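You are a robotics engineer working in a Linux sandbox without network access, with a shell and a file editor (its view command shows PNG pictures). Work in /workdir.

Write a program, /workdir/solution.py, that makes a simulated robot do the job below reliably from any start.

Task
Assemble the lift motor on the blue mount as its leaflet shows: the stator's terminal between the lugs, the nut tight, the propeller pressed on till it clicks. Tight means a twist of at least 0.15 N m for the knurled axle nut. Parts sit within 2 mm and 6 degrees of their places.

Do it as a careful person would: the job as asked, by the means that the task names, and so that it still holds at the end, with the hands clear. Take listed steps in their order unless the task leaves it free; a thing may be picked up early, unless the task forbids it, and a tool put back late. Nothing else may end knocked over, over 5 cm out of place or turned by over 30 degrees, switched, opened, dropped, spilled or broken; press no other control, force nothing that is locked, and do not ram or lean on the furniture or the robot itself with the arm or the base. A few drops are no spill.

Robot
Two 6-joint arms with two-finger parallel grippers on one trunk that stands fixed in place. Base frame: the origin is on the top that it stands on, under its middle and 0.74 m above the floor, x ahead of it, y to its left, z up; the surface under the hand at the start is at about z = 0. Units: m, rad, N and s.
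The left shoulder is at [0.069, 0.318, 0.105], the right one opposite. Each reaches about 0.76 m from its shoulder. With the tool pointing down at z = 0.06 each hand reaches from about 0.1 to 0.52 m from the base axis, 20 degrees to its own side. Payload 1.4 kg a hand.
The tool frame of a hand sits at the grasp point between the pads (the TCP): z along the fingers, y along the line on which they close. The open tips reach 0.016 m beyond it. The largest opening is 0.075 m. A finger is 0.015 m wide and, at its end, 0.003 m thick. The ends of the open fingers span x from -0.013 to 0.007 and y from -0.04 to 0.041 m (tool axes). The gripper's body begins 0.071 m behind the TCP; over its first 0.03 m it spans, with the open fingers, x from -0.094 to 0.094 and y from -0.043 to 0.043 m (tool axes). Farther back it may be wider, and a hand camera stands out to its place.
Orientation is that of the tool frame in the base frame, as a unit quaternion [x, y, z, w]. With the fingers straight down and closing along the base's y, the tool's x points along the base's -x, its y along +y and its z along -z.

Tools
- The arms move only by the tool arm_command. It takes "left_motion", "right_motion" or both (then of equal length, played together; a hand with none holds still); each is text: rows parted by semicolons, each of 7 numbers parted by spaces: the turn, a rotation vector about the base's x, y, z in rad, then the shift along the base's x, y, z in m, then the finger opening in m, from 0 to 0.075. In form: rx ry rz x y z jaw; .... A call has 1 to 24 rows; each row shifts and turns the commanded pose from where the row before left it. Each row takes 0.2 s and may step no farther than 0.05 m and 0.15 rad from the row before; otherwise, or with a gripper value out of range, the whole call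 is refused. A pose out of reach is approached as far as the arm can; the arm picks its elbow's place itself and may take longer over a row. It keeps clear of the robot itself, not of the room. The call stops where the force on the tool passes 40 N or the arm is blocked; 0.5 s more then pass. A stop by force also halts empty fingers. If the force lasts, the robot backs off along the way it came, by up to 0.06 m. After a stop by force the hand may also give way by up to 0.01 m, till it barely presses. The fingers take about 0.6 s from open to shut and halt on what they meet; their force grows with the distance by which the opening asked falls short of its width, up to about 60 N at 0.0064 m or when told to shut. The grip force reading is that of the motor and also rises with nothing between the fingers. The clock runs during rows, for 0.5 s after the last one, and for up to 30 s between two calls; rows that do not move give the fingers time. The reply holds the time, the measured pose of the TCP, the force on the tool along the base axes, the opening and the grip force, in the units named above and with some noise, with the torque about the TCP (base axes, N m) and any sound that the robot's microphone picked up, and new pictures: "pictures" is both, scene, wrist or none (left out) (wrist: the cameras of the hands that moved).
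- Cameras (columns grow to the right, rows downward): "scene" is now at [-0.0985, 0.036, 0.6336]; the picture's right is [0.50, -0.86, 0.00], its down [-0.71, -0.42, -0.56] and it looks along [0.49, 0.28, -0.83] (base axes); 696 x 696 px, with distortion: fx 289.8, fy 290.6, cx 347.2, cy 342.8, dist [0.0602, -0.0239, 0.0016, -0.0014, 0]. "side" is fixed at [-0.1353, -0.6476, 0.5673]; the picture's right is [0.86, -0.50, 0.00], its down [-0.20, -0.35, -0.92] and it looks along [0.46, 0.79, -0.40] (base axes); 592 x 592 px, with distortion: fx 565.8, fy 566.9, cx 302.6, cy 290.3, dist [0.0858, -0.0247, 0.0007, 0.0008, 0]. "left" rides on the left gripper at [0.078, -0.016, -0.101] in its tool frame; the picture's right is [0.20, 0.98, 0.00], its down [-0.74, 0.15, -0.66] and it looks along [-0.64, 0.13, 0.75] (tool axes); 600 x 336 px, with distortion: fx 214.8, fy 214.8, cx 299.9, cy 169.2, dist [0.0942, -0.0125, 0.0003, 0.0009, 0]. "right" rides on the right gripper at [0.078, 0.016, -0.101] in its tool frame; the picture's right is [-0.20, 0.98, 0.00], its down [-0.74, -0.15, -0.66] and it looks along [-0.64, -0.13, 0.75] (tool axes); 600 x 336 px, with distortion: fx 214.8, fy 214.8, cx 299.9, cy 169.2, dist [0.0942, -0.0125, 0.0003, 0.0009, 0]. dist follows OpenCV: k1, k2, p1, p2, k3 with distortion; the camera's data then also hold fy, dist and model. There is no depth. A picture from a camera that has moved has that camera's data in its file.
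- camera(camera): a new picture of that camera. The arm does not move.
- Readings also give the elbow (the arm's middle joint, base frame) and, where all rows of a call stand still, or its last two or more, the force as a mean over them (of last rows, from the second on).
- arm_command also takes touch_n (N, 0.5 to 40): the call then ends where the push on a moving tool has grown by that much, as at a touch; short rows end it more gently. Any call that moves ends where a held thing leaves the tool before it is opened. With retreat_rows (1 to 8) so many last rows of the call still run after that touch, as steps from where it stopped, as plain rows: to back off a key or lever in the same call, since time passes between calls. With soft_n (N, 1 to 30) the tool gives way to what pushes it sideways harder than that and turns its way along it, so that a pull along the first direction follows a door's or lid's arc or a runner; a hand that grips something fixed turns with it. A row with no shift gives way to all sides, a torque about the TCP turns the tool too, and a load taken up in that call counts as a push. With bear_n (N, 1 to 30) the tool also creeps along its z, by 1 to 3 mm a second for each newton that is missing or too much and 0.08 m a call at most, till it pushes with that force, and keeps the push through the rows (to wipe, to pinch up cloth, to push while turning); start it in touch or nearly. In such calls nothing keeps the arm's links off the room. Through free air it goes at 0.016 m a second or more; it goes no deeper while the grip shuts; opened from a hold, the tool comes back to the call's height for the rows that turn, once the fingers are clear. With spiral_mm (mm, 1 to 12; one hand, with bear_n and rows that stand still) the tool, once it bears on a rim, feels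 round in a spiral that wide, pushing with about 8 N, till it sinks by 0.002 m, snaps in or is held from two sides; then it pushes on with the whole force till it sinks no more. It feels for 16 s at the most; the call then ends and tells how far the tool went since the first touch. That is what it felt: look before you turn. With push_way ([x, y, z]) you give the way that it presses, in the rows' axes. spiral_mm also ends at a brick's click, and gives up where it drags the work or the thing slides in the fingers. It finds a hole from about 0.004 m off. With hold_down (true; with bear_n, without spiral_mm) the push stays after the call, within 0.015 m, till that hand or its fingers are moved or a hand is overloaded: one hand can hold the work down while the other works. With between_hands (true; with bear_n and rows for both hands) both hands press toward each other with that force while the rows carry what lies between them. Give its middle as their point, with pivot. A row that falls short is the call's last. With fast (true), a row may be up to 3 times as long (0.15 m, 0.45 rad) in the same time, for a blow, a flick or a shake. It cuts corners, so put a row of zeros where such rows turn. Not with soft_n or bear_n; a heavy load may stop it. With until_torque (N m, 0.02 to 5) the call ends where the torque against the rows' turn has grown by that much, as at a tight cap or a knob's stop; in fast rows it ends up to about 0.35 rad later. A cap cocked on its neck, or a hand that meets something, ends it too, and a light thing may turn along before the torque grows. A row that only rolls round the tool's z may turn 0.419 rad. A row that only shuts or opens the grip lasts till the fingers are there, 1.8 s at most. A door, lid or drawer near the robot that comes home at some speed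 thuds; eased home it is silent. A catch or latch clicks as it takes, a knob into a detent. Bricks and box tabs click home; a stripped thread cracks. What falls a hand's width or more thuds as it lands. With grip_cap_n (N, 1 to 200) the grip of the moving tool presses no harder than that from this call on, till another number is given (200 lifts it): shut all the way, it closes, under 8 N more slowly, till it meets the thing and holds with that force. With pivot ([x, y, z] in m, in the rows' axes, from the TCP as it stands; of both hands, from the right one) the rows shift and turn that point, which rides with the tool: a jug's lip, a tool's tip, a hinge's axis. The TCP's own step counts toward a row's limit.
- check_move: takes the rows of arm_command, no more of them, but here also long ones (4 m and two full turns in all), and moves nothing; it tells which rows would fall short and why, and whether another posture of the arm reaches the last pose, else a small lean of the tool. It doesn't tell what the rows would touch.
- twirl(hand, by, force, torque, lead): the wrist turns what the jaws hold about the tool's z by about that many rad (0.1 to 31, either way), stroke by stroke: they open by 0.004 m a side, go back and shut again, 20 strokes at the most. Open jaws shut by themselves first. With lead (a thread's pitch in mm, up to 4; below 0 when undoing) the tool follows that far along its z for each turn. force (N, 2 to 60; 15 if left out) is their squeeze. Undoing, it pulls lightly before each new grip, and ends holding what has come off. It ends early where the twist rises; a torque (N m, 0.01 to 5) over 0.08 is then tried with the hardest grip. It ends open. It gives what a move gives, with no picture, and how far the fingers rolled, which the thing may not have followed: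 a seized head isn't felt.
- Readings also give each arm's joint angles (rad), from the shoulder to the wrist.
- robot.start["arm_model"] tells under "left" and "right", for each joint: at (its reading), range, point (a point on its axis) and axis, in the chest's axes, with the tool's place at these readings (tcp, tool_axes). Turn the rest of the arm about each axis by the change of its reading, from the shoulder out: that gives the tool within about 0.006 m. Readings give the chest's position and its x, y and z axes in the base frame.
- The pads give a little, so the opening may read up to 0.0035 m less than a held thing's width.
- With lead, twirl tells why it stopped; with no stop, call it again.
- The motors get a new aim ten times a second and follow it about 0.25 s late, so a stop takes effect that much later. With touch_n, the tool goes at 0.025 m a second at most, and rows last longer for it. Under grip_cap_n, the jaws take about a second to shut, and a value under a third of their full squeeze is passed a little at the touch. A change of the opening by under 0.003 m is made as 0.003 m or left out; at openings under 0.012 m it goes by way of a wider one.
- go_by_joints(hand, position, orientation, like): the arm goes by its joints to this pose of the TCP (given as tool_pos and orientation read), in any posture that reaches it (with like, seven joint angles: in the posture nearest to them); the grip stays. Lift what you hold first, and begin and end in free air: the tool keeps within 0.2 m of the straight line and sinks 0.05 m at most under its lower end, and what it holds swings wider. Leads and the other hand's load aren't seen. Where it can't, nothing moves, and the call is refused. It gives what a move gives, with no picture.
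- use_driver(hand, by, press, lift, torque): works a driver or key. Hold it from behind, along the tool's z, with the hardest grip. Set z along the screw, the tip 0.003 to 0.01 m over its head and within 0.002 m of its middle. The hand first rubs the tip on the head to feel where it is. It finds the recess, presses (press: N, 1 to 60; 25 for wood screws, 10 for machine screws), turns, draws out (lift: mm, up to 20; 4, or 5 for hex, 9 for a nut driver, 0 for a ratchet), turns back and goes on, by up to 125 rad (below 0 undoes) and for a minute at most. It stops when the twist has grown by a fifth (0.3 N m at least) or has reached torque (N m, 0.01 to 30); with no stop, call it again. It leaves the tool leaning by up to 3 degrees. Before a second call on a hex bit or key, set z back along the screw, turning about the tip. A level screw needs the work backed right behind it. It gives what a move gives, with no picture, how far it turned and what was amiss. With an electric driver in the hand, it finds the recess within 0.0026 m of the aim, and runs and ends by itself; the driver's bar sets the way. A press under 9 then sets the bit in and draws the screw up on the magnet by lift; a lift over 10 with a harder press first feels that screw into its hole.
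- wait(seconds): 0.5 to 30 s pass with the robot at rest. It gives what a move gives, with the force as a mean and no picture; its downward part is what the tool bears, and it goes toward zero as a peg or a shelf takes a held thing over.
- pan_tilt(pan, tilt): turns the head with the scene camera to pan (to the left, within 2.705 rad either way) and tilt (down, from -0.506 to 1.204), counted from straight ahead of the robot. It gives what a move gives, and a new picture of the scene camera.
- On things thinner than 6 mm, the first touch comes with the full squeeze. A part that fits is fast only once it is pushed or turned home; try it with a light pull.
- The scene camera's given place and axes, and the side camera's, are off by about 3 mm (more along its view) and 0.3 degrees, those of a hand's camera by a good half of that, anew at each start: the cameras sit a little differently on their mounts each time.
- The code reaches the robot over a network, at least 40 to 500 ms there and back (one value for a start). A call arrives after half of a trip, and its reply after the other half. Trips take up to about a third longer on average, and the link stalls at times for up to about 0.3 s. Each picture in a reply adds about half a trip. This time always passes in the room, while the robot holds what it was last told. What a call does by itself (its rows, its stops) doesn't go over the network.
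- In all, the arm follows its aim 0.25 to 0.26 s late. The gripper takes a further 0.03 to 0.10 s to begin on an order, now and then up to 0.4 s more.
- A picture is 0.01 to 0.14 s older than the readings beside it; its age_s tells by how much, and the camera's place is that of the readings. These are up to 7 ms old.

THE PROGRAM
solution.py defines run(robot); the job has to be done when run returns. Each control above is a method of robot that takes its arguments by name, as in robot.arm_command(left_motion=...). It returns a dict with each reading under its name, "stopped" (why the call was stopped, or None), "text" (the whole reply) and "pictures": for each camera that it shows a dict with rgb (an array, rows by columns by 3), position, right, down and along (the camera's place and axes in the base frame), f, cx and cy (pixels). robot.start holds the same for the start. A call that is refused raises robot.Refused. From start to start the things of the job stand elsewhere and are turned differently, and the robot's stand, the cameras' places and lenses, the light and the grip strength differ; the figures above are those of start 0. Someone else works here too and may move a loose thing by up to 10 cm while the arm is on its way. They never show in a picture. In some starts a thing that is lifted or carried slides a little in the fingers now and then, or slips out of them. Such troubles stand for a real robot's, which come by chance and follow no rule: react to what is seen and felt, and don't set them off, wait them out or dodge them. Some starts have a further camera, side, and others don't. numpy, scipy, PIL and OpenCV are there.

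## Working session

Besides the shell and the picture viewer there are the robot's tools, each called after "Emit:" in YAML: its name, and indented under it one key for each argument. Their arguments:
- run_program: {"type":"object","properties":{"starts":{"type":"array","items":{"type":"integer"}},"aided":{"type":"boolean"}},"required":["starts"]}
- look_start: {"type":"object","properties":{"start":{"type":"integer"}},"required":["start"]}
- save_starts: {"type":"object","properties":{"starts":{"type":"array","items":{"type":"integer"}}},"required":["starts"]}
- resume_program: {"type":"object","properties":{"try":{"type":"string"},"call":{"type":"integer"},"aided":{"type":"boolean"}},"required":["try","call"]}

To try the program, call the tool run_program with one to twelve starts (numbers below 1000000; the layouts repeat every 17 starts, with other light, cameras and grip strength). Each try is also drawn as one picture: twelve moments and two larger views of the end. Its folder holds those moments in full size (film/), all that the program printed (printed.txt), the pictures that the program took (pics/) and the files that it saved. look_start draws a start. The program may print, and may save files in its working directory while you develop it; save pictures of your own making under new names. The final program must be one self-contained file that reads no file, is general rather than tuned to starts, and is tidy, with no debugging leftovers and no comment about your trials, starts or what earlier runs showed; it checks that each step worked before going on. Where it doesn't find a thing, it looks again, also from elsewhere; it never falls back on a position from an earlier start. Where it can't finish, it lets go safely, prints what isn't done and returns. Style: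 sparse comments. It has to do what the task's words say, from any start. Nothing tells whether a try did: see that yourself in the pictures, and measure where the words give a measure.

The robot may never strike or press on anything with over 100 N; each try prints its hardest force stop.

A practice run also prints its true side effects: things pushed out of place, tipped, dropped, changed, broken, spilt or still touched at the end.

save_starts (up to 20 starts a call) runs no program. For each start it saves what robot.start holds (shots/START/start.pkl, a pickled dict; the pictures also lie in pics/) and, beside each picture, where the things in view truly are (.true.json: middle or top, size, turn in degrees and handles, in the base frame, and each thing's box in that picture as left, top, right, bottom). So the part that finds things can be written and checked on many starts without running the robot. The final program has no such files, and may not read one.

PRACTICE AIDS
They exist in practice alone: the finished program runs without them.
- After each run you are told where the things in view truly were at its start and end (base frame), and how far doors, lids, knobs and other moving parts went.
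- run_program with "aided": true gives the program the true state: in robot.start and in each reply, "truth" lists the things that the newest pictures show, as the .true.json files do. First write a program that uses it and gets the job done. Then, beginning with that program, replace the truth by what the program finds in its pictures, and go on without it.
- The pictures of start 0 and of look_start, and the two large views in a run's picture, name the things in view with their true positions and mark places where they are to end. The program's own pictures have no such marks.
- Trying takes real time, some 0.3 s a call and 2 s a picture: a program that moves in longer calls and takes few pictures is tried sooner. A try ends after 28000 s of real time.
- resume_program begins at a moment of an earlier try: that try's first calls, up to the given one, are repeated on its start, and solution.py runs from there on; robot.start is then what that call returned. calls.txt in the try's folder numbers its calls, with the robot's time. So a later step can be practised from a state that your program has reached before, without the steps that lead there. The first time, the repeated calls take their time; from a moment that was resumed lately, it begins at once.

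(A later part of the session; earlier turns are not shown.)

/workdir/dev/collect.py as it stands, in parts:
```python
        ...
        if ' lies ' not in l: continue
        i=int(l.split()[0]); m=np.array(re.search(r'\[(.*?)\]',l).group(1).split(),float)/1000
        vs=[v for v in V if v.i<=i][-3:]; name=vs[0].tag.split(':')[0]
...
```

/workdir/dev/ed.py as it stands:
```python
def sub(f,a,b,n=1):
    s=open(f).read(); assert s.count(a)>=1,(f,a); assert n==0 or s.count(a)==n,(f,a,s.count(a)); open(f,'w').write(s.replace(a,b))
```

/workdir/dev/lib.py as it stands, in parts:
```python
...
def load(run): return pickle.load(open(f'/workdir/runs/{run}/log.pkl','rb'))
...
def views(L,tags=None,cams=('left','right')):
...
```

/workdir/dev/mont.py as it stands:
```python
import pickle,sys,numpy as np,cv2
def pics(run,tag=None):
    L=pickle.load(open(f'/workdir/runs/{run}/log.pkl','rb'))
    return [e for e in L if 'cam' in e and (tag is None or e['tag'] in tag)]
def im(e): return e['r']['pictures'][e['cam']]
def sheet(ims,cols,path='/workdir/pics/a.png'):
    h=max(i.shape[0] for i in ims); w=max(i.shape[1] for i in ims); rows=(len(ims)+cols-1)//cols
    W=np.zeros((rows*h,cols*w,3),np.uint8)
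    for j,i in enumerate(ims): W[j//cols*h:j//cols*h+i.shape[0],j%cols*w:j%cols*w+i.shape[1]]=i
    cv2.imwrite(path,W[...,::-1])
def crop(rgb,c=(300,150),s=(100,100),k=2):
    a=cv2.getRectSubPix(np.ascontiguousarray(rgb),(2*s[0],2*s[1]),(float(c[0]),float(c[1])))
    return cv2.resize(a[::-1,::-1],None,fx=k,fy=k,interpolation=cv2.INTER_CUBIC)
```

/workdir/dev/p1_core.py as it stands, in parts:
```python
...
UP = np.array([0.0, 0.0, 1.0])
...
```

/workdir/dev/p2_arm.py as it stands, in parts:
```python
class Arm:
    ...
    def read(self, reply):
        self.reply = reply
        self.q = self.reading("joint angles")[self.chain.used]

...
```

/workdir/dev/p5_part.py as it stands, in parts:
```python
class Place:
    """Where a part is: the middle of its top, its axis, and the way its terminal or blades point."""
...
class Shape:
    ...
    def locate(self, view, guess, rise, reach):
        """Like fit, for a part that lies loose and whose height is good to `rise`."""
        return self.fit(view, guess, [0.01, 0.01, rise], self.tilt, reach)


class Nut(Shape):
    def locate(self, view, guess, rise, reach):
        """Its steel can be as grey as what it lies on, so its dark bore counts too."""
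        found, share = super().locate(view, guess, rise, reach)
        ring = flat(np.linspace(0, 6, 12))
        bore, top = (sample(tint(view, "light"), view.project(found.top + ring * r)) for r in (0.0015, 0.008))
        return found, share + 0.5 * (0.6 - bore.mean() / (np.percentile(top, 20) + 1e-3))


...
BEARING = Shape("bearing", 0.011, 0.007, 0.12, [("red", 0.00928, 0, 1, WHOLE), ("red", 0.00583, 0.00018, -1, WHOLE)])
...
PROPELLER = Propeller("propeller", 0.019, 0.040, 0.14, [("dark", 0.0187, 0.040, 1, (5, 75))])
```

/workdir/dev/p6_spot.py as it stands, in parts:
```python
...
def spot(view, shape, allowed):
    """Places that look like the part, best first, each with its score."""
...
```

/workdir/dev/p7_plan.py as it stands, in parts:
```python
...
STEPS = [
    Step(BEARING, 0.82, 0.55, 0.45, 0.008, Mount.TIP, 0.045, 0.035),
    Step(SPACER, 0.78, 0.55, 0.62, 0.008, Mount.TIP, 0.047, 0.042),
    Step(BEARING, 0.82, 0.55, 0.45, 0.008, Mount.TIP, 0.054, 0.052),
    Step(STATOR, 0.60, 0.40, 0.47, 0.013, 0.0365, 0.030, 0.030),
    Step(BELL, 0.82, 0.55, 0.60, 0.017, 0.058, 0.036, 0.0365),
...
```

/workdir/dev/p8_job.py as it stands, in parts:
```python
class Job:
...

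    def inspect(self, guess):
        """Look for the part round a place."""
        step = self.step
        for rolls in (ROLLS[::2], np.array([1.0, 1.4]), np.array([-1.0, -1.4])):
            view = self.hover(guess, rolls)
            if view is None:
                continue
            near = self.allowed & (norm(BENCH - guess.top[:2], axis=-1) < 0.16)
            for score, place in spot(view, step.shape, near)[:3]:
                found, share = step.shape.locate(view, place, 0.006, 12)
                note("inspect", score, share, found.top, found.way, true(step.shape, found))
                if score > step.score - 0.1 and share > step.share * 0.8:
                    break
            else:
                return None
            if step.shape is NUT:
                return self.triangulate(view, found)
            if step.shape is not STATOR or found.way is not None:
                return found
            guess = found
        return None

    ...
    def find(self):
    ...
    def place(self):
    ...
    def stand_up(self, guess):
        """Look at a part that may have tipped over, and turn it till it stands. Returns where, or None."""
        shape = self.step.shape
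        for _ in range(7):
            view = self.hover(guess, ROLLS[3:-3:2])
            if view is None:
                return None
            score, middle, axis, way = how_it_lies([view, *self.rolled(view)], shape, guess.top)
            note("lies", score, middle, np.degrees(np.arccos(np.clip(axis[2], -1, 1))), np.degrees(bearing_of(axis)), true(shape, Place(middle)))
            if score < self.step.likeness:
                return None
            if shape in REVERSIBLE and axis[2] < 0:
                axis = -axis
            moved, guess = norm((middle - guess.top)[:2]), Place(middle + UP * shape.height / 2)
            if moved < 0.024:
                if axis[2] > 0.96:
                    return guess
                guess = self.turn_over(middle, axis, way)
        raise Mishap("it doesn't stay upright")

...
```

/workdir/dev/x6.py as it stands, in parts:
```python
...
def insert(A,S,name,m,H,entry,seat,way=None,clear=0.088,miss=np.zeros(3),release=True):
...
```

```bash
cd /workdir/dev; cat p6_spot.py p6b_fall.py; sed -n 1,60p p7_plan.py; cat e14.py; cat lib.py; cat /tmp/g1.py /tmp/m10.py
```

```text
CELL = 0.002
BENCH = np.stack(np.meshgrid(np.arange(-0.04, 0.66, CELL), np.arange(-0.52, 0.76, CELL), indexing="ij"), -1)
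# For each part: the height at which it is sought, radii in mm, and the features' levels at those radii.
LOOKS = {
    "bearing": (0.024, [0, 7, 10, 14], {"red": [0.15, 0.35, 0.2, 0], "yellow": [0, 0.02, 0.02, 0]}),
    "spacer": (0.024, [0, 7, 11], {"red": [0.1, 0.07, 0], "yellow": [0.25, 0.2, 0]}),
    "stator": (0.028, [0, 15, 19, 23, 30], {"red": [-0.06, -0.14, 0, 0.17, 0], "yellow": [0.03, 0.14, 0.17, 0.16, 0]}),
    "bell": (0.023, [0, 8, 23, 34], {"red": [0.65, 0.95, 0.95, 0], "yellow": [-0.06, -0.11, -0.11, 0]}),
    "nut": (0.026, [0, 2, 4, 7, 12], {"pit": [0.8, 0.62, 0.15, -0.15, 0], "red": [0] * 5, "yellow": [0] * 5}),
}


def overhead(view, height):
    """Colour features on a level plane, as if seen from above. Bare bench and board read zero."""
    if height not in view.cache:
        uv = view.project(np.dstack([BENCH, np.full(BENCH.shape[:2], height)]))
        shown = view.shows(uv).astype(np.float32)
        tint(view, "light")
        r, g, b = np.moveaxis(cv2.remap(view.cache["rgb"], uv.astype(np.float32), None, cv2.INTER_LINEAR), 2, 0)
        level = (r + g + b) / 3
        coarse = np.clip(np.where(shown, level, 1) * 100, 0, 255).astype(np.uint8)[::2, ::2]
        ground = cv2.resize(cv2.medianBlur(coarse, 25), level.shape[::-1]) / np.float32(100) + 0.1
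        logs = np.log(level + 0.15)
        features = {"red": (r - g) / (level + 0.2), "yellow": (g - b) / (level + 0.2),
                    "dark": np.clip(1.6 - 2 * (level + 0.1) / ground, 0, 0.7), "pit": blur(logs, 2) - logs,
                    "hole": cv2.erode(logs, np.uint8(np.abs(np.hypot(*patch(0.01)) - 0.0075) < 0.001)) - logs}
        view.cache[height] = {name: image * shown for name, image in features.items()}
    return view.cache[height]


def match(features, template, window, floor=0.15):
    """How much each place looks like the template, from 0 to 1."""
    def spread(image, kernel):
        return cv2.filter2D(image, -1, kernel.astype(np.float32), borderType=cv2.BORDER_CONSTANT)

    power = sum((image ** 2).sum() for image in template.values())
    product = sum(spread(features[name], image) for name, image in template.items())
    energy = np.maximum(spread(sum(features[name] ** 2 for name in template), window), 0)
    return product / np.sqrt((energy + floor * power) * power)


def patch(radius):
    """Forward and leftward distances on a square of cells."""
    n = int(radius / CELL)
    return np.mgrid[-n:n + 1, -n:n + 1] * CELL


def peaks(score, least, count=4):
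    rows, columns = np.nonzero((score > least) & (score == cv2.dilate(score, np.ones((13, 13)))))
    return sorted(zip(score[rows, columns], rows, columns), reverse=True)[:count]


def spot_round(view, shape, allowed):
    radii = np.hypot(*patch(shape.radius + 0.014))
    height, marks, levels = LOOKS[shape.name]
    template = {name: np.interp(radii * 1000, marks, level) for name, level in levels.items()}
    score = match(overhead(view, height), template, radii < shape.radius + 0.014) * allowed
    if shape is NUT:
        score *= np.clip(0.5 + cv2.dilate(overhead(view, height)["hole"], np.ones((3, 3))), 0, 1)
    return [(s, Place(np.r_[BENCH[i, j], height])) for s, i, j in peaks(score, 0.4)]


def spot_propeller(view, allowed):
    dark = {"dark": cv2.resize(overhead(view, 0.012)["dark"], None, fx=0.5, fy=0.5, interpolation=cv2.INTER_AREA)}
    x, y = patch(0.08) * 2
    angles, scores = np.radians(np.arange(0, 180, 5)), []
    for angle in angles:
        along, across = np.abs(x * np.cos(angle) + y * np.sin(angle)), np.abs(y * np.cos(angle) - x * np.sin(angle))
        width = np.interp(along, [0, 0.012, 0.022, 0.05, 0.08, 0.14], [0.02, 0.018, 0.009, 0.016, 0.014, 0.004])
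        body = 0.6 * np.clip((width - across) / 0.006 + 0.5, 0, 1) * (along < 0.14)
        scores.append(match(dark, {"dark": body}, (across < 0.036) & (along < 0.16)))
    score = np.max(scores, 0) * allowed[::2, ::2]
    best = angles[np.argmax(scores, 0)]
    return [(s, Place(np.r_[BENCH[2 * i, 2 * j] + CELL / 2, 0.04], UP, flat(best[i, j])))
            for s, i, j in peaks(score, 0.4)]


def spot(view, shape, allowed):
    """Places that look like the part, best first, each with its score."""
    found = spot_propeller(view, allowed) if shape is PROPELLER else spot_round(view, shape, allowed)
    if shape in (BEARING, SPACER):
        # The stator's windings and terminal have their colours.
        stators = [place.top for score, place in spot_round(view, STATOR, allowed) if score > 0.6]
        found = [(score - 0.15 * any(norm(place.top - top) < 0.048 for top in stators), place)
                 for score, place in found]
    return sorted(found, key=lambda pair: -pair[0])


def spot_mount(view, allowed):
    """The best match of the blue plate, as (score, mount)."""
    features = overhead(view, 0.005)
    blue = {"blue": np.clip(-features["red"] - features["yellow"], 0, 0.8) * (features["red"] < 0)}
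    x, y = patch(0.09)
    best = (0, None)
    for yaw in np.radians(np.arange(-44, 46, 2)):
        reach = np.maximum(np.abs(x * np.cos(yaw) + y * np.sin(yaw)), np.abs(y * np.cos(yaw) - x * np.sin(yaw)))
        plate = np.clip((Mount.HALF - reach) / CELL + 0.5, 0, 1) * (np.hypot(x, y) > 0.04)
        score = match(blue, {"blue": 0.8 * plate}, (reach < 0.065) & (np.hypot(x, y) > 0.04)) * allowed
        if score.max() > best[0]:
            best = (score.max(), Mount(BENCH.reshape(-1, 2)[score.argmax()], yaw))
    return best


SHINE, STEEL, BLACK, HOLLOW = [(level,) * 3 for level in (1.3, 0.75, 0.28, 0.1)]
SEAL, BRASS, BORE, GLINT = (0.8, 0.35, 0.35), (0.8, 0.63, 0.27), (0.45, 0.35, 0.12), (1.6, 1.35, 0.65)
RED, COPPER, GREEN = (0.75, 0.12, 0.2), (0.8, 0.5, 0.3), (0.35, 0.5, 0.35)
# Each part from top to bottom as coloured pieces, each the hull of circles given by radius and depth in mm.
BODIES = {
    "bearing": [(BLACK, 4, 0), (STEEL, 5.8, 0), (SEAL, 9.3, 0), (STEEL, 11, 0, 11, 7), (SEAL, 9.3, 7), (STEEL, 5.8, 7),
                (BLACK, 4, 7)],
    "spacer": [(BORE, 4.2, 0), (BRASS, 6.9, 0, 6.9, 10), (BORE, 4.2, 10)],
    "stator": [(BLACK, 17, 0), (GREEN, 20, 0), (COPPER, 25, 2, 25, 20), (GREEN, 20, 22), (BLACK, 17, 22)],
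    "bell": [(STEEL, 9, 0), (RED, 14, 0, 29, 5, 29, 9), (BLACK, 29, 9, 29, 28), (RED, 24, 23)],
    "nut": [(BLACK, 3.9, 0), (SHINE, 12.6, 0), (STEEL, 12.6, 0, 12.6, 12), (SHINE, 12.6, 12),
            (STEEL, 6.3, 12, 6.3, 19), (BLACK, 3.9, 19)],
    "propeller": [(BLACK, 1, 0, 10, 4, 15, 9, 18, 16, 18.7, 22, 18.7, 40), (HOLLOW, 15.5, 40)],
}


AXES = [flat(angle) * np.sin(tilt) + UP * np.cos(tilt)
        for tilt, count in ((0, 1), (0.45, 8), (np.pi / 2, 18), (1.9, 14), (2.7, 8), (np.pi, 1))
        for angle in np.arange(count) * 2 * np.pi / count]


def bench_colours(view, known):
    """The bench from above. What this view doesn't show stays as it was known."""
    uv = view.project(np.dstack([BENCH, np.full(BENCH.shape[:2], 0.012)]))
    colours = cv2.remap(tint(view, "any"), uv.astype(np.float32), None, cv2.INTER_LINEAR)
    return np.where(view.shows(uv)[..., None], colours, known)


def relief(colours, radius):
    """How much a thing of this radius stands out from its surroundings. NaN where the bench is unseen."""
    seen = np.isfinite(colours).astype(np.float32)
    inner, outer = (blur(np.nan_to_num(colours), sigma) / (blur(seen, sigma) + 1e-3)
                    for sigma in np.array([0.33, 1.5]) * radius / CELL)
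    return norm(inner - outer + 0 * colours, axis=-1)


def free_room(colours):
    """How far each place is from anything but bare bench."""
    return cv2.distanceTransform(np.uint8(relief(colours, 0.012) < 0.06), cv2.DIST_L2, 5) * CELL


def spot_neighbours(colours):
    """The wooden boards that carry other people's parts, as upright cylinders."""
    r, g, b = np.moveaxis(np.nan_to_num(colours), 2, 0)
    wood = np.uint8((r - g > 0.04) & (g - b > 0.08) & (r - g < 1.5 * (g - b)))
    _, labels, sizes, _ = cv2.connectedComponentsWithStats(cv2.dilate(wood, np.ones((3, 3))))
    for label in np.flatnonzero(sizes[1:, cv2.CC_STAT_AREA] * CELL ** 2 > 0.004) + 1:
        cv2.fillConvexPoly(wood, cv2.convexHull(cv2.findNonZero(np.uint8(labels == label))), 2)
    inside = cv2.erode(wood, np.ones((17, 17)))[::10, ::10] == 2
    return [[x, y, 0.02, 0.07] for x, y in BENCH[::10, ::10][inside]]


def spot_changes(before, now, shape, near, allowed):
    """Places where something of the part's size has turned up, the likeliest first."""
    new = np.nan_to_num(np.fmin(relief(now - before, shape.radius), relief(now, shape.radius)))
    score = blur(new, shape.radius / CELL / 3) * allowed / (1 + (norm(BENCH - near[:2], axis=-1) / 0.15) ** 2)
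    return [Place(np.r_[BENCH[i, j], 0.022]) for _, i, j in peaks(score, 0.05, 2)]


def traits(rgb):
    """Edges, whichever side is the brighter, and colours."""
    dx, dy = (cv2.Sobel(np.log(rgb + 0.15), -1, *order, scale=0.125) for order in ((1, 0), (0, 1)))
    strength = (dx * dx + dy * dy).mean(2) + 0.01
    r, g, b = np.moveaxis(rgb, 2, 0)
    level = (r + g + b) / 3
    return {"square": blur((dx * dx - dy * dy).mean(2) / strength, 1),
            "oblique": blur((2 * dx * dy).mean(2) / strength, 1),
            "red": 1.5 * (r - g) / (level + 0.2), "yellow": 1.5 * (g - b) / (level + 0.2),
            "dark": np.maximum(0.7 - 1.3 * level, 0)}


def paint(view, shape, middle, axis, half):
    """A small picture of the part, centred on its middle."""
    picture = np.ones((2 * half + 1, 2 * half + 1, 3), np.float32)
    ring = flat(np.linspace(0, 6.1, 24)) @ np.linalg.svd(axis[None])[2][[1, 2, 0]]
    top, corner = middle + axis * shape.height / 2, view.project(middle) - half
    for colour, *circles in BODIES[shape.name][::-1 if (view.t - middle) @ axis > 0 else 1]:
        radii, depths = np.reshape(circles, (-1, 2, 1, 1)).swapaxes(0, 1) / 1000
        uv = view.project(top + ring * radii - axis * depths).reshape(-1, 2) - corner
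        cv2.fillConvexPoly(picture, cv2.convexHull((uv * 16).astype(np.int32)), colour, shift=4)
    sight = (view.t - middle) / norm(view.t - middle)
    if shape in (NUT, SPACER):
        # Glints run along the side.
        ways = ring[::2][ring[::2] @ sight > 0.1] if shape is NUT else [ring[(ring @ (sight + UP / 2)).argmax()]]
        for way in ways:
            ends = top + way * (shape.radius - 0.001) - np.outer([0.001, min(0.011, shape.height - 0.001)], axis)
            ends = (view.project(ends) - corner).round().astype(int).tolist()
            cv2.line(picture, *ends, SHINE if shape is NUT else GLINT)
    return picture


def match_pose(views, shape, middle, axes, reach):
    """The likeliest pose near a place, as (score, middle, axis)."""
    steps = np.linspace(-reach, reach, 29)
    grid = middle + np.stack(np.meshgrid(steps, steps, np.linspace(-0.008, 0.008, 9)), -1).reshape(-1, 3)
    # A part is likelier to stand or lie than to lean.
    scores = np.outer([-0.02 * np.sqrt(abs(axis[2]) * norm(axis[:2]) * 2) for axis in axes], np.ones(len(grid)))
    for view in views:
        scale = 1.2 * view.K[0, 0] / max((middle - view.t) @ view.R[:, 2], 0.1)
        half = int(scale * np.hypot(shape.radius, shape.height / 2)) + 5
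        wide, centre = half + int(scale * (reach + 0.008)), view.project(middle)
        seen = traits(blur(cv2.getRectSubPix(tint(view, "rgb"), (2 * wide + 1,) * 2, tuple(centre)), 0.8))
        uv = view.project(grid) - centre + wide
        for score, axis in zip(scores, axes):
            picture = paint(view, shape, middle, axis, half)
            window = cv2.dilate(np.uint8(picture[..., 1] != 1), np.ones((7, 7)))
            fit = match(seen, traits(blur(picture, 1.0)), window)
            score += sample(0.7 * cv2.dilate(fit, np.ones((3, 3))) + 0.3 * fit, uv) / len(views)
    i, j = np.unravel_index(scores.argmax(), scores.shape)
    return scores[i, j], grid[j], axes[i]


def how_it_lies(views, shape, near):
    """The pose of a part that may have tipped over, as (score, middle, axis, the line of its blades)."""
    middle = np.r_[near[:2], 0.016]
    if shape is PROPELLER:
        # It can only roll round its blades.
        seen = [pair for view in views for pair in spot(view, shape, norm(BENCH - near[:2], axis=-1) < 0.05)]
        if not seen:
            return 0, middle, UP, None
        way = max(seen, key=lambda pair: pair[0])[1].way
        axes = [rot(way * angle) @ UP for angle in np.radians(np.arange(0, 360, 10))]
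        return *match_pose(views, shape, middle, axes, 0.028), way
    _, middle, axis = match_pose(views, shape, middle, AXES, 0.028)
    sides, turns = np.linalg.svd(axis[None])[2][1:], np.linspace(-0.26, 0.26, 5)
    axes = AXES[:1] + [rot([a, b] @ sides) @ axis for a in turns for b in turns]
    return *match_pose(views, shape, middle, axes, 0.01), None


class Step:
    """How a part is fitted. Heights are those of its foot above the bench.

    score, share, likeness: how well it has to match when sought, when seen close up, and after a fall.
    depth: how far below its top the fingertips go.
    entry: where it meets what guides it. release: where it is let go. seat: where it ends.
    """

    def __init__(self, shape, score, share, likeness, depth, entry, release, seat):
        self.shape, self.score, self.share, self.likeness = shape, score, share, likeness
        self.depth, self.entry, self.release, self.seat = depth, entry, release, seat
        self.top = seat + shape.height
        self.opening = min(2 * shape.radius + 0.024, OPEN)

    def grasp(self, place, R):
        """The TCP for holding the part with the tool's axes R."""
        depth = self.depth
        if place.top[2] - self.shape.height < 0.013:
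            depth = min(depth, self.shape.height - 0.0017)
        return place.top - place.axis * (depth - 0.004) - R @ [0.001, 0, 0.012]


STEPS = [
    Step(BEARING, 0.82, 0.55, 0.45, 0.008, Mount.TIP, 0.045, 0.035),
    Step(SPACER, 0.78, 0.55, 0.62, 0.008, Mount.TIP, 0.047, 0.042),
    Step(BEARING, 0.82, 0.55, 0.45, 0.008, Mount.TIP, 0.054, 0.052),
    Step(STATOR, 0.60, 0.40, 0.47, 0.013, 0.0365, 0.030, 0.030),
    Step(BELL, 0.82, 0.55, 0.60, 0.017, 0.058, 0.036, 0.0365),
    Step(NUT, 0.58, 0.35, 0.38, 0.009, Mount.TIP, 0.0668, 0.060),
    Step(PROPELLER, 0.72, 0.35, 0.58, 0.034, 0.079, 0.061, 0.059),
]
REVERSIBLE = (BEARING, SPACER, STATOR)
PITCHES = (0.03, 0.15, 0.25, 0.35, 0.47)
ROLLS = np.linspace(-1.8, 1.8, 19)


def footprint(shape, place):
    """A part as upright cylinders: x, y, radius, height."""
    cylinders = [[*place.top[:2], shape.radius, place.top[2] + 0.004]]
    if shape is PROPELLER:
        for along in np.arange(-0.125, 0.13, 0.025):
            cylinders.append([*(place.top + place.way * along)[:2], 0.016, place.top[2] - 0.02])
    return cylinders


class Planner:
    """Chooses how the hand is turned, so that it reaches and stays clear of things."""

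    def __init__(self, arm, mount, done, obstacles, chance):
        self.arm, self.mount, self.chance = arm, mount, chance
        self.obstacles = np.array([[*arm.base[:2], 0.06, 0.3], [0, 0, 0.045, 0.7]] + obstacles)
        x, y, _ = mount.centre
        self.motor = np.array([[x, y, 0.004, Mount.TIP], [x, y, Mount.FLANGE_R, 0.033],
                               [*(mount.centre - flat(mount.yaw) * 0.034)[:2], 0.012, 0.037]]
                              + [[*screw[:2], 0.005, screw[2]] for screw in mount.screws()]
                              + [[x, y, step.shape.radius, step.top] for step in done])

    def cost(self, p, R, gap, rise):
def run(robot):
    robot = Spy(robot); job = Job(robot); JOB[:] = [job]; rnd = np.random.default_rng(int(robot.start['left_tool_pos'][0] * 1e5)); res = []
    try:
        job.find_mount()
        for arm in job.by_reach(job.mount.centre): job.use(arm)
        for k in WHICH:
            step = STEPS[k]
            job.done = STEPS[:k]; job.last_seen = None; name = {'bearing': 'ball', 'bell': 'rotor bell', 'spacer': 'brass', 'nut': 'axle nut', 'propeller': 'spinner'}.get(step.shape.name, step.shape.name)
            job.before.setdefault(step.shape, job.bench)
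            for attempt in range(ROUNDS + 1):
                n0 = len(LOG)
                for job.tries in range(4):
                    note('==', step.shape.name, job.tries)
                    try:
                        if job.tries: job.recover()
                        job.take(job.find()); job.lift(); break
                    except Mishap as m: note('MISHAP', m)
                else:
                    res.append((step.shape.name[:4], 'FAIL')); job.recover(); break
                if attempt: res.append((step.shape.name[:4], job.tries, sum('overturn' in l and int(l.split()[0]) > n0 for l in OUT), len(LOG) - n0))
                arm = job.arm
                try:
                    if attempt == ROUNDS: job.put_back(); break
                    p, R = arm.pose(); h = heading_of(R)
                    if step.shape is PROPELLER:
                        job.move(arm, np.r_[p[:2], 0.13], R, step=0.015)
                    else:
                        job.move(arm, np.r_[p[:2], 0.08], R, step=0.015)
                        job.move(arm, np.r_[p[:2], rnd.uniform(0.05, 0.08)], attitude(arm.outward(p) + rnd.uniform(-1, 1), 1.0))
                    job.last_seen, job.held = job.held.moved(*arm.pose()), None; job.fallen.add(step.shape)
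                    arm.grip(arm.gap + 0.005); job.recover()
                except Mishap as m: note('MISHAP', m); job.held = None; job.recover()
    finally:
        dump(robot); print(res)
WHICH = (0, 1, 6); ROUNDS = 3
import pickle,sys,time
exec(''.join(open('/workdir/dev/'+f).read() for f in sorted(__import__('os').listdir('/workdir/dev')) if f.startswith('p') and f[1].isdigit()))
from mont import sheet,crop
np.set_printoptions(precision=3, suppress=True, linewidth=190)
def load(run): return pickle.load(open(f'/workdir/runs/{run}/log.pkl','rb'))
class Fake:
    def __init__(s,start): s.start=start
def views(L,tags=None,cams=('left','right')):
    arms={s:Arm(Fake(L[0]['r']),s) for s in ('left','right')}; out=[]
    for i,e in enumerate(L):
        if 'left_joint angles' in e['r']:
            for a in arms.values(): a.read(e['r'])
        if e.get('cam') in cams and (tags is None or any(e['tag'].startswith(t) for t in tags)):
            v=View(e['r']['pictures'][e['cam']]); v.side=e['cam']; v.tag=e['tag']; v.i=i; v.e=e
            if v.side in arms:
                A=arms[v.side]; tR=v.R@A.lens_R.T; v.q=A.chain.solve(v.t-tR@A.lens_t,tR,A.q); v.gap=A.gap; v.A=A; cal=e.get('cal')
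            if v.side in arms:
                if cal: A.errors,A.lens_shift=cal
                A.mask(v)
            out.append(v)
    return arms,out
def draw(v,pts,c=None,s=(90,90),k=2,cols=((255,255,0),(255,0,255),(0,255,0),(255,128,0))):
    c=np.array((300,120) if c is None else c,float); I=np.ascontiguousarray(crop(v.rgb,c,s,k))
    for P,col in zip(pts,cols):
        for u in np.reshape(P,(-1,2)):
            w=(c-u+np.array(s))*k-0.5
            if np.abs(w).max()<5000: cv2.circle(I,(int(w[0]*16),int(w[1]*16)),10,col,-1,cv2.LINE_AA,4)
    return I
import sys; sys.path.insert(0,'/workdir/dev')
from lib import *
# usage: run name size calls...
run,name,h=sys.argv[1],sys.argv[2],int(sys.argv[3]); calls=[int(x) for x in sys.argv[4:]]
L=load(run); arms,V=views(L); ims=[]
for c in calls:
    for v in [v for v in V if v.i<=abs(c)][-3 if c>0 else -1:]:
        T=[t for t in v.e['r'].get('truth',[]) if name in t['name']]
        ims.append(np.ascontiguousarray(crop(v.rgb,v.project(np.array(T[0]['centre'])) if T else (300,150),(h,h),120//h)))
sheet(ims,6)
import sys,glob; sys.path.insert(0,'/workdir/dev')
from lib import *
run=sys.argv[1]; L=load(run); arms,V=views(L); ims=[]
for c in map(int,sys.argv[2:]):
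    v=[v for v in V if v.i<=c][-1]; ims.append(np.ascontiguousarray(np.clip(draw(v,[],c=(300,150),s=(200,150),k=1.2).astype(float)**0.7*5.8,0,255).astype(np.uint8)))
sheet(ims,4)
```

```bash
cd /workdir; for s in 70 71 72; do echo == $s; grep -E "lies|inspect|measure|MISHAP|==|FAIL|OK|drop" runs/029_start$s/notes.txt | cut -c1-220 | head -70; done
```

```text
== 70
10 == bearing 0
13 inspect 0.820 1.000 [258.1 176.2 22.9] None T(259 176 z18-25 t0 y62.0)
16 measure 1.000 [259.0 176.6 24.9] [-0.6 0.2] None T(259 176 z18-25 t0 y62.0)
18 measure 1.000 [259.1 176.6 25.0] [-0.5 0.6] None T(259 176 z18-25 t0 y62.0)
20 measure 1.000 [259.2 176.9 25.1] [-0.3 0.7] None T(259 176 z18-25 t0 y62.0)
30 == bearing 0
39 lies 0.823 [290.0 106.0 12.0] 0.000 0.000 T(291 106 z8-15 t0 y76.0)
41 inspect 0.489 0.942 [288.7 108.1 19.8] None T(291 106 z8-15 t0 y76.0)
41 inspect 0.437 0.128 [327.1 -28.8 23.8] None T(291 106 z8-15 t0 y76.0)
41 inspect 0.418 0.106 [238.5 -28.4 24.3] None T(291 106 z8-15 t0 y76.0)
47 lies 0.335 [280.0 192.0 24.0] 107.521 -120.858 T(206 205 z18-25 t0 y62.0)
53 lies 0.797 [204.6 205.4 20.0] 0.000 0.000 T(206 205 z18-25 t0 y62.0)
55 inspect 0.792 0.981 [205.3 205.2 22.4] None T(206 205 z18-25 t0 y62.0)
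58 measure 1.000 [206.2 205.3 22.9] [-0.1 0.2] None T(206 205 z18-25 t0 y62.0)
60 measure 1.000 [206.6 205.7 23.1] [0.0 0.5] None T(206 205 z18-25 t0 y62.0)
66 MISHAP something held up the left arm
69 == bearing 0
77 lies 0.797 [240.0 152.0 10.0] 7.448 0.000 T(242 152 z8-15 t0 y-173.0)
79 inspect 0.590 0.250 [115.9 61.7 23.9] None T(242 152 z8-15 t0 y-173.0)
79 inspect 0.588 0.808 [238.1 154.7 20.0] None T(242 152 z8-15 t0 y-173.0)
79 inspect 0.570 0.231 [129.2 36.2 24.2] None T(242 152 z8-15 t0 y-173.0)
85 lies 0.834 [290.0 106.0 12.0] 0.000 0.000 T(291 106 z8-15 t0 y76.0)
87 inspect 0.521 1.000 [239.5 151.5 17.7] None T(242 152 z8-15 t0 y-173.0)
87 inspect 0.489 1.000 [287.4 106.8 20.0] None T(291 106 z8-15 t0 y76.0)
87 inspect 0.440 0.152 [326.1 -30.7 23.6] None T(291 106 z8-15 t0 y76.0)
93 lies 0.423 [199.2 235.1 10.0] 82.573 67.491 T(242 152 z8-15 t0 y-173.0)
120 lies 0.320 [540.7 430.7 20.0] 108.697 172.134 T(242 152 z8-15 t0 y-173.0)
127 lies 0.436 [209.9 -61.9 20.0] 30.784 -70.288 T(291 106 z8-15 t0 y76.0)
127 MISHAP it isn't in sight
127 == bearing 1
137 lies 0.796 [240.0 152.0 12.0] 0.000 0.000 T(242 152 z8-15 t0 y-173.0)
139 inspect 0.594 0.269 [118.2 61.1 24.7] None T(242 152 z8-15 t0 y-173.0)
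139 inspect 0.590 0.904 [238.9 153.8 19.4] None T(242 152 z8-15 t0 y-173.0)
139 inspect 0.573 0.212 [129.7 34.8 23.9] None T(242 152 z8-15 t0 y-173.0)
145 lies 0.388 [226.5 228.6 26.0] 97.448 60.000 T(242 152 z8-15 t0 y-173.0)
154 lies 0.832 [290.0 106.0 12.0] 0.000 0.000 T(291 106 z8-15 t0 y76.0)
156 inspect 0.634 1.000 [288.3 107.6 19.7] None T(291 106 z8-15 t0 y76.0)
156 inspect 0.528 0.981 [240.3 152.4 17.8] None T(242 152 z8-15 t0 y-173.0)
156 inspect 0.449 0.149 [327.4 -29.4 23.9] None T(291 106 z8-15 t0 y76.0)
180 lies 0.313 [567.3 424.6 16.0] 107.098 -138.729 T(291 106 z8-15 t0 y76.0)
187 lies 0.415 [207.0 -61.1 22.0] 30.574 -55.708 T(291 106 z8-15 t0 y76.0)
193 lies 0.412 [213.4 -128.3 20.0] 153.694 -162.991 T(291 106 z8-15 t0 y76.0)
193 MISHAP it isn't in sight
193 == bearing 2
203 lies 0.797 [240.7 150.6 10.0] 180.000 0.000 T(242 152 z8-15 t0 y-173.0)
205 inspect 0.686 0.250 [129.6 36.3 25.1] None T(242 152 z8-15 t0 y-173.0)
205 inspect 0.538 0.923 [238.1 153.9 19.4] None T(242 152 z8-15 t0 y-173.0)
205 inspect 0.525 0.596 [283.7 110.6 22.5] None T(291 106 z8-15 t0 y76.0)
211 lies 0.834 [290.0 106.0 10.0] 0.000 0.000 T(291 106 z8-15 t0 y76.0)
213 inspect 0.498 1.000 [240.4 152.0 17.6] None T(242 152 z8-15 t0 y-173.0)
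213 inspect 0.466 0.981 [288.1 107.3 19.6] None T(291 106 z8-15 t0 y76.0)
213 inspect 0.429 0.212 [325.9 -26.6 24.2] None T(291 106 z8-15 t0 y76.0)
219 lies 0.396 [199.2 234.4 12.0] 75.103 60.000 T(242 152 z8-15 t0 y-173.0)
246 lies 0.302 [559.9 343.9 26.0] 75.146 47.620 T(291 106 z8-15 t0 y76.0)
253 lies 0.425 [212.0 -59.9 20.0] 42.437 -90.332 T(291 106 z8-15 t0 y76.0)
259 lies 0.316 [554.4 354.9 20.0] 99.812 -139.834 T(291 106 z8-15 t0 y76.0)
259 MISHAP it isn't in sight
259 == bearing 3
268 lies 0.797 [240.0 152.0 12.0] 0.000 0.000 T(242 152 z8-15 t0 y-173.0)
270 inspect 0.577 0.615 [284.7 109.3 21.8] None T(291 106 z8-15 t0 y76.0)
270 inspect 0.543 0.827 [238.5 153.2 19.3] None T(242 152 z8-15 t0 y-173.0)
276 lies 0.397 [193.5 231.3 2.0] 104.854 152.380 T(242 152 z8-15 t0 y-173.0)
289 lies 0.822 [289.3 105.4 12.0] 180.000 0.000 T(291 106 z8-15 t0 y76.0)
291 inspect 0.677 1.000 [239.9 153.1 17.9] None T(242 152 z8-15 t0 y-173.0)
291 inspect 0.632 1.000 [288.1 108.3 19.4] None T(291 106 z8-15 t0 y76.0)
311 lies 0.301 [558.6 344.6 26.0] 115.503 -145.447 T(291 106 z8-15 t0 y76.0)
318 lies 0.433 [209.1 -61.1 20.0] 38.139 -68.442 T(291 106 z8-15 t0 y76.0)
324 lies 0.318 [550.6 350.0 26.0] 75.103 40.000 T(291 106 z8-15 t0 y76.0)
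324 MISHAP it isn't in sight
325 == spacer 0
== 71
19 == bearing 0
22 inspect 0.827 0.981 [360.8 -87.6 20.6] None T(367 -83 z18-25 t0 y93.0)
25 measure 1.000 [361.4 -86.5 19.4] [1.3 0.4] None T(367 -83 z18-25 t0 y93.0)
27 measure 1.000 [361.0 -86.5 19.3] [1.5 0.7] None T(367 -83 z18-25 t0 y93.0)
29 measure 1.000 [361.3 -86.0 20.4] [1.7 0.6] None T(367 -83 z18-25 t0 y93.0)
39 == bearing 0
47 lies 0.315 [342.0 -62.1 24.0] 75.275 95.237 T(307 -85 z18-25 t0 y93.0)
53 lies 0.335 [524.0 -296.0 6.0] 113.835 -92.881 T(307 -85 z18-25 t0 y93.0)
59 lies 0.823 [300.0 -90.0 16.0] 172.552 180.000 T(307 -85 z18-25 t0 y93.0)
61 inspect 0.822 0.962 [301.3 -91.3 20.5] None T(307 -85 z18-25 t0 y93.0)
64 measure 1.000 [300.4 -88.4 18.3] [0.5 0.4] None T(307 -85 z18-25 t0 y93.0)
66 measure 1.000 [300.8 -88.9 19.1] [0.5 0.2] None T(307 -85 z18-25 t0 y93.0)
68 measure 1.000 [300.3 -88.5 18.3] [0.5 0.3] None T(307 -85 z18-25 t0 y93.0)
78 == bearing 0
86 lies 0.674 [338.1 -13.3 2.0] 180.000 0.000 T(342 -7 z-1-15 t159 y165.0)
88 inspect 0.411 0.192 [351.4 -161.5 24.2] None T(342 -7 z-1-15 t159 y165.0)
94 lies 0.303 [285.6 -66.1 24.0] 75.275 95.237 T(342 -7 z-1-15 t159 y165.0)
104 lies 0.456 [541.0 43.6 16.0] 123.759 180.000 T(541 154 z-3-24 t90 y85.0)
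110 lies 0.417 [544.3 33.3 12.0] 123.759 180.000 T(541 154 z-3-24 t90 y85.0)
119 lies 0.493 [174.7 -131.3 12.0] 180.000 0.000 T(342 -7 z-1-15 t159 y165.0)
125 lies 0.485 [169.4 -118.0 10.0] 0.000 0.000 T(342 -7 z-1-15 t159 y165.0)
127 inspect 0.619 0.269 [169.0 -131.7 23.8] None T(342 -7 z-1-15 t159 y165.0)
127 inspect 0.594 0.308 [198.6 -129.7 23.1] None T(342 -7 z-1-15 t159 y165.0)
127 inspect 0.428 0.231 [296.9 -143.4 25.3] None T(342 -7 z-1-15 t159 y165.0)
135 lies 0.273 [398.7 -137.3 16.0] 90.000 72.552 T(342 -7 z-1-15 t159 y165.0)
153 lies 0.457 [548.9 176.7 8.0] 116.310 180.000 T(541 154 z-3-24 t90 y85.0)
159 lies 0.503 [540.9 148.7 10.0] 82.573 -7.491 T(541 154 z-3-24 t90 y85.0)
165 lies 0.493 [540.1 146.7 10.0] 82.573 -7.491 T(541 154 z-3-24 t90 y85.0)
189 lies 0.745 [294.3 334.4 0.0] 10.534 45.000 T(300 340 z0-7 t180 y168.0)
191 inspect 0.832 0.462 [287.2 330.5 18.6] None T(300 340 z0-7 t180 y168.0)
194 measure 1.000 [294.1 334.1 4.0] [1.8 0.6] None T(300 340 z0-7 t180 y168.0)
196 measure 1.000 [295.4 334.8 1.7] [1.9 0.3] None T(300 340 z0-7 t180 y168.0)
198 measure 1.000 [295.6 335.4 1.2] [1.8 -0.2] None T(300 340 z0-7 t180 y168.0)
200 measure 1.000 [295.7 335.4 1.2] [1.7 -0.6] None T(300 340 z0-7 t180 y168.0)
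202 measure 1.000 [295.9 335.0 2.0] [1.3 -1.0] None T(300 340 z0-7 t180 y168.0)
204 measure 1.000 [296.0 334.4 1.7] [1.6 -1.0] None T(300 340 z0-7 t180 y168.0)
214 == bearing 0
222 lies 0.758 [358.1 328.0 0.0] 169.466 -135.000 T(364 334 z0-7 t0 y10.0)
224 inspect 0.839 0.404 [350.2 327.9 20.5] None T(364 334 z0-7 t0 y10.0)
230 lies 0.394 [344.3 331.5 16.0] 18.335 0.000 T(364 334 z0-7 t0 y10.0)
240 lies 0.553 [354.1 328.0 8.0] 164.599 -145.667 T(364 334 z0-7 t0 y10.0)
246 lies 0.746 [358.3 329.4 0.0] 172.552 180.000 T(364 334 z0-7 t0 y10.0)
248 inspect 0.821 0.519 [351.3 326.5 18.6] None T(364 334 z0-7 t0 y10.0)
251 measure 1.000 [358.4 326.0 4.0] [1.7 0.5] None T(364 334 z0-7 t0 y10.0)
253 measure 1.000 [359.5 326.3 2.3] [2.0 0.5] None T(364 334 z0-7 t0 y10.0)
255 measure 1.000 [359.2 326.3 2.9] [2.0 -0.2] None T(364 334 z0-7 t0 y10.0)
257 measure 1.000 [359.3 325.9 3.3] [1.9 -0.6] None T(364 334 z0-7 t0 y10.0)
270 == spacer 0
274 inspect 0.840 0.923 [301.3 -145.2 22.9] None T(310 -140 z18-28 t0 y93.0)
277 measure 0.962 [302.1 -144.4 21.0] [-0.2 -0.2] None T(310 -140 z18-28 t0 y93.0)
279 measure 1.000 [302.0 -144.3 20.5] [-0.2 -0.2] None T(310 -140 z18-28 t0 y93.0)
281 measure 0.962 [301.3 -144.9 21.6] [-0.2 -0.3] None T(310 -140 z18-28 t0 y93.0)
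291 == spacer 0
299 lies 0.780 [315.3 -101.3 8.0] 90.000 74.897 T(322 -97 z5-24 t90 y156.0)
322 lies 0.775 [264.4 -15.9 0.0] 0.000 0.000 T(268 -11 z0-10 t0 y-137.0)
324 inspect 0.828 0.615 [260.0 -22.4 24.4] None T(268 -11 z0-10 t0 y-137.0)
327 measure 0.423 [256.0 -24.2 19.1] [-0.1 -0.1] None T(268 -11 z0-10 t0 y-137.0)
327 MISHAP it isn't where it was
327 == spacer 1
337 lies 0.765 [264.3 -15.3 0.0] 172.552 0.000 T(268 -11 z0-10 t0 y-137.0)
339 inspect 0.862 0.615 [256.6 -21.7 23.2] None T(268 -11 z0-10 t0 y-137.0)
341 measure 0.423 [253.8 -24.0 18.8] [0.1 -0.1] None T(268 -11 z0-10 t0 y-137.0)
341 MISHAP it isn't where it was
341 == spacer 2
351 lies 0.753 [264.1 -15.9 0.0] 167.344 35.805 T(268 -11 z0-10 t0 y-137.0)
353 inspect 0.834 0.577 [261.3 -24.1 24.4] None T(268 -11 z0-10 t0 y-137.0)
356 measure 0.423 [256.9 -24.8 19.6] [-0.0 -0.1] None T(268 -11 z0-10 t0 y-137.0)
356 MISHAP it isn't where it was
356 == spacer 3
366 lies 0.773 [263.4 -15.1 0.0] 0.000 0.000 T(268 -11 z0-10 t0 y-137.0)
== 72
19 == bearing 0
22 inspect 0.800 0.962 [313.4 -102.0 19.7] None T(318 -97 z18-25 t0 y95.0)
25 measure 1.000 [312.4 -99.5 17.4] [0.8 0.4] None T(318 -97 z18-25 t0 y95.0)
27 measure 1.000 [312.5 -98.8 17.3] [0.9 0.5] None T(318 -97 z18-25 t0 y95.0)
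37 == bearing 0
45 lies 0.857 [350.7 -96.6 6.0] 7.448 0.000 T(356 -94 z8-15 t180 y124.0)
47 inspect 0.805 0.827 [347.7 -99.7 17.6] None T(356 -94 z8-15 t180 y124.0)
50 measure 1.000 [350.4 -96.7 8.5] [1.6 0.7] None T(356 -94 z8-15 t180 y124.0)
52 measure 1.000 [350.4 -95.5 8.4] [1.1 1.0] None T(356 -94 z8-15 t180 y124.0)
54 measure 1.000 [351.6 -95.3 7.6] [1.0 1.1] None T(356 -94 z8-15 t180 y124.0)
56 measure 1.000 [352.2 -95.7 7.4] [0.5 1.1] None T(356 -94 z8-15 t180 y124.0)
58 measure 1.000 [352.3 -95.9 8.4] [0.6 0.9] None T(356 -94 z8-15 t180 y124.0)
60 measure 1.000 [351.1 -95.6 8.2] [1.2 1.1] None T(356 -94 z8-15 t180 y124.0)
62 measure 1.000 [350.3 -96.0 8.7] [1.7 1.2] None T(356 -94 z8-15 t180 y124.0)
64 measure 1.000 [350.3 -96.0 8.7] [2.1 1.3] None T(356 -94 z8-15 t180 y124.0)
66 measure 1.000 [351.0 -95.7 8.4] [2.0 1.4] None T(356 -94 z8-15 t180 y124.0)
68 measure 1.000 [350.8 -95.5 8.4] [1.7 1.7] None T(356 -94 z8-15 t180 y124.0)
78 == bearing 0
86 lies 0.865 [365.3 -98.6 6.0] 7.448 0.000 T(371 -97 z8-15 t180 y107.0)
88 inspect 0.799 0.750 [362.1 -100.4 17.4] None T(371 -97 z8-15 t180 y107.0)
91 measure 1.000 [364.6 -98.2 8.8] [1.5 1.4] None T(371 -97 z8-15 t180 y107.0)
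93 measure 1.000 [364.9 -97.1 8.2] [1.5 1.1] None T(371 -97 z8-15 t180 y107.0)
95 measure 1.000 [364.9 -96.0 8.1] [1.4 0.9] None T(371 -97 z8-15 t180 y107.0)
97 measure 1.000 [365.0 -96.6 8.7] [1.5 0.8] None T(371 -97 z8-15 t180 y107.0)
99 measure 1.000 [364.4 -96.6 8.9] [1.5 0.6] None T(371 -97 z8-15 t180 y107.0)
109 == bearing 0
117 lies 0.864 [366.7 -89.3 6.0] 7.448 0.000 T(372 -88 z8-15 t180 y164.0)
119 inspect 0.804 0.808 [364.1 -92.4 17.8] None T(372 -88 z8-15 t180 y164.0)
122 measure 1.000 [365.2 -88.7 9.5] [2.0 0.9] None T(372 -88 z8-15 t180 y164.0)
124 measure 1.000 [366.2 -87.4 8.6] [1.8 1.1] None T(372 -88 z8-15 t180 y164.0)
126 measure 1.000 [365.8 -87.3 8.7] [1.7 1.2] None T(372 -88 z8-15 t180 y164.0)
128 measure 1.000 [366.0 -86.9 8.5] [1.6 1.4] None T(372 -88 z8-15 t180 y164.0)
130 measure 0.981 [365.9 -87.4 9.0] [1.8 1.1] None T(372 -88 z8-15 t180 y164.0)
132 measure 1.000 [365.9 -88.5 9.2] [1.7 1.6] None T(372 -88 z8-15 t180 y164.0)
145 == spacer 0
148 inspect 0.833 0.885 [256.4 -163.8 23.8] None T(264 -157 z18-28 t0 y95.0)
151 measure 1.000 [256.9 -162.3 20.1] [-0.1 -0.1] None T(264 -157 z18-28 t0 y95.0)
153 measure 0.962 [257.0 -161.2 19.4] [-0.1 -0.1] None T(264 -157 z18-28 t0 y95.0)
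163 == spacer 0
171 lies 0.792 [276.0 -188.0 6.0] 90.000 112.552 T(282 -185 z5-24 t90 y21.0)
199 lies 0.744 [203.4 18.9 2.0] 10.534 135.000 T(205 15 z0-10 t180 y-62.0)
201 inspect 0.867 0.500 [201.9 26.4 23.6] None T(205 15 z0-10 t180 y-62.0)
204 measure 0.692 [200.1 23.5 17.5] [-0.5 0.1] None T(205 15 z0-10 t180 y-62.0)
206 measure 0.962 [199.7 20.0 12.7] [-0.2 0.4] None T(205 15 z0-10 t180 y-62.0)
208 measure 0.923 [200.3 18.8 11.1] [-0.1 0.5] None T(205 15 z0-10 t180 y-62.0)
210 measure 0.885 [200.7 18.7 11.0] [-0.0 0.6] None T(205 15 z0-10 t180 y-62.0)
212 measure 0.923 [200.6 19.4 12.0] [0.3 0.7] None T(205 15 z0-10 t180 y-62.0)
222 == spacer 0
230 lies 0.747 [182.0 24.6 2.0] 9.173 130.367 T(183 20 z0-10 t0 y154.0)
232 inspect 0.895 0.538 [180.7 33.2 23.8] None T(183 20 z0-10 t0 y154.0)
235 measure 1.000 [178.3 26.3 14.1] [-0.4 0.3] None T(183 20 z0-10 t0 y154.0)
237 measure 0.962 [178.7 25.1 10.7] [-0.4 0.2] None T(183 20 z0-10 t0 y154.0)
239 measure 0.923 [178.1 24.4 10.2] [-0.6 0.2] None T(183 20 z0-10 t0 y154.0)
241 measure 0.962 [178.4 24.7 9.9] [-0.7 -0.0] None T(183 20 z0-10 t0 y154.0)
251 == spacer 0
259 lies 0.738 [194.7 15.9 2.0] 0.000 0.000 T(197 12 z0-10 t0 y171.0)
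261 inspect 0.874 0.615 [193.8 23.0 23.5] None T(197 12 z0-10 t0 y171.0)
264 measure 0.538 [190.9 16.8 15.6] [-0.2 0.4] None T(197 12 z0-10 t0 y171.0)
264 MISHAP it isn't where it was
264 == spacer 1
274 lies 0.775 [195.4 15.9 4.0] 165.103 -90.000 T(197 12 z0-10 t0 y171.0)
276 inspect 0.880 0.731 [191.5 22.0 23.1] None T(197 12 z0-10 t0 y171.0)
279 measure 0.577 [191.4 18.0 14.9] [-0.4 0.1] None T(197 12 z0-10 t0 y171.0)
281 measure 0.923 [193.4 16.4 10.1] [-0.6 0.3] None T(197 12 z0-10 t0 y171.0)
283 measure 0.923 [194.4 16.1 8.9] [-0.6 0.2] None T(197 12 z0-10 t0 y171.0)
285 measure 1.000 [193.8 16.0 9.7] [-0.6 0.0] None T(197 12 z0-10 t0 y171.0)
287 measure 0.885 [194.0 16.0 10.1] [-0.6 -0.1] None T(197 12 z0-10 t0 y171.0)
289 measure 0.885 [194.3 15.7 9.9] [-0.6 -0.1] None T(197 12 z0-10 t0 y171.0)
291 measure 0.885 [193.7 16.2 10.4] [-0.6 0.1] None T(197 12 z0-10 t0 y171.0)
304 == propeller 0
```

```bash
cd /workdir/dev; python - <<'E'
from ed import sub
f='p8_job.py'
sub(f,'''    def inspect(self, guess):
        """Look for the part round a place."""
        step = self.step
''','''    def inspect(self, guess):
        """Look for the part round a place. After a fall it can lie at any height, so the guess itself comes first."""
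        step = self.step
''')
sub(f,'''            for score, place in spot(view, step.shape, near)[:3]:
                found, share''','''            for score, place in [(1, guess)] * (step.shape in self.fallen) + spot(view, step.shape, near)[:3]:
                found, share''')
sub(f,'''Place(middle + UP * shape.height / 2)
''','''Place(middle + UP * shape.height / 2, UP, way)
''')
E
cat > /tmp/k1.py <<'E'
import sys; sys.path.insert(0,'/workdir/dev')
from lib import *
import re
for run,shape in (('029_start70',BEARING),('029_start71',None),('029_start72',None)):
    L=load(run); arms,V=views(L); lines=open(f'/workdir/runs/{run}/notes.txt').read().splitlines(); cur=None; last=None
    for l in lines:
        w=l.split()
        if len(w)>2 and w[1]=='==': cur={s.shape.name:s for s in STEPS}[w[2]]
        if len(w)>2 and w[1]=='lies': last=(int(w[0]),np.array(re.search(r'\[(.*?)\]',l).group(1).split(),float)/1000,float(w[2]))
        if len(w)>2 and w[1]=='inspect' and last and int(w[0])-last[0]<4 and cur.shape is not PROPELLER:
            v=[v for v in V if v.i<=int(w[0])][-1]
            f,sh=cur.shape.locate(v,Place(last[1]+UP*cur.shape.height/2),0.006,12)
            print(run,w[0],cur.shape.name,last[2],round(sh,2),f.top*1000,l[l.find('T('):]); last=None
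E
python /tmp/k1.py
```

```text
029_start70 41 bearing 0.823 1.0 [290.479 106.47   15.139] T(291 106 z8-15 t0 y76.0)
029_start70 55 bearing 0.797 0.98 [205.094 205.137  22.105] T(206 205 z18-25 t0 y62.0)
029_start70 79 bearing 0.797 1.0 [240.566 152.237  13.08 ] T(242 152 z8-15 t0 y-173.0)
029_start70 87 bearing 0.834 1.0 [289.066 105.145  15.245] T(242 152 z8-15 t0 y-173.0)
029_start70 139 bearing 0.796 1.0 [240.723 151.93   14.136] T(242 152 z8-15 t0 y-173.0)
029_start70 156 bearing 0.832 1.0 [289.782 105.987  15.228] T(291 106 z8-15 t0 y76.0)
029_start70 205 bearing 0.797 1.0 [241.019 152.792  13.345] T(242 152 z8-15 t0 y-173.0)
029_start70 213 bearing 0.834 1.0 [290.138 105.164  14.571] T(242 152 z8-15 t0 y-173.0)
029_start70 270 bearing 0.797 1.0 [241.427 153.254  13.727] T(291 106 z8-15 t0 y76.0)
029_start70 291 bearing 0.822 1.0 [290.259 107.352  14.851] T(242 152 z8-15 t0 y-173.0)
029_start70 378 spacer 0.796 0.96 [299.763 553.645  12.675] T(297 557 z0-10 t180 y-8.0)
029_start70 435 spacer 0.788 0.85 [176.119 562.994  11.981] T(173 566 z0-10 t0 y-152.0)
029_start70 500 spacer 0.797 1.0 [349.296 509.394  10.03 ] T(345 514 z0-10 t180 y166.0)
029_start71 61 bearing 0.823 1.0 [302.143 -90.577  18.131] T(307 -85 z18-25 t0 y93.0)
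029_start71 88 bearing 0.674 0.71 [338.745 -12.648   6.847] T(342 -7 z-1-15 t159 y165.0)
029_start71 127 bearing 0.485 0.17 [ 174.678 -104.219   16.187] T(342 -7 z-1-15 t159 y165.0)
029_start71 191 bearing 0.745 0.85 [294.314 334.8     3.17 ] T(300 340 z0-7 t180 y168.0)
029_start71 224 bearing 0.758 0.94 [359.392 328.906   3.197] T(364 334 z0-7 t0 y10.0)
029_start71 248 bearing 0.746 0.92 [358.71  329.987   3.292] T(364 334 z0-7 t0 y10.0)
029_start71 324 spacer 0.775 0.88 [264.437 -14.115   4.008] T(268 -11 z0-10 t0 y-137.0)
029_start71 339 spacer 0.765 0.85 [265.756 -14.97    4.038] T(268 -11 z0-10 t0 y-137.0)
029_start71 353 spacer 0.753 0.81 [262.45  -14.751   4.342] T(268 -11 z0-10 t0 y-137.0)
029_start71 368 spacer 0.773 0.77 [265.987 -15.625   4.134] T(268 -11 z0-10 t0 y-137.0)
029_start72 47 bearing 0.857 1.0 [352.845 -97.631   8.345] T(356 -94 z8-15 t180 y124.0)
029_start72 88 bearing 0.865 1.0 [365.769 -96.779   8.15 ] T(371 -97 z8-15 t180 y107.0)
029_start72 119 bearing 0.864 1.0 [368.645 -90.6     9.178] T(372 -88 z8-15 t180 y164.0)
029_start72 201 spacer 0.744 0.73 [205.566  18.031   7.762] T(205 15 z0-10 t180 y-62.0)
029_start72 232 spacer 0.747 0.62 [183.962  24.168   7.192] T(183 20 z0-10 t0 y154.0)
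029_start72 261 spacer 0.738 0.54 [197.504  15.037   7.597] T(197 12 z0-10 t0 y171.0)
029_start72 276 spacer 0.775 0.65 [197.135  16.654   9.513] T(197 12 z0-10 t0 y171.0)
```

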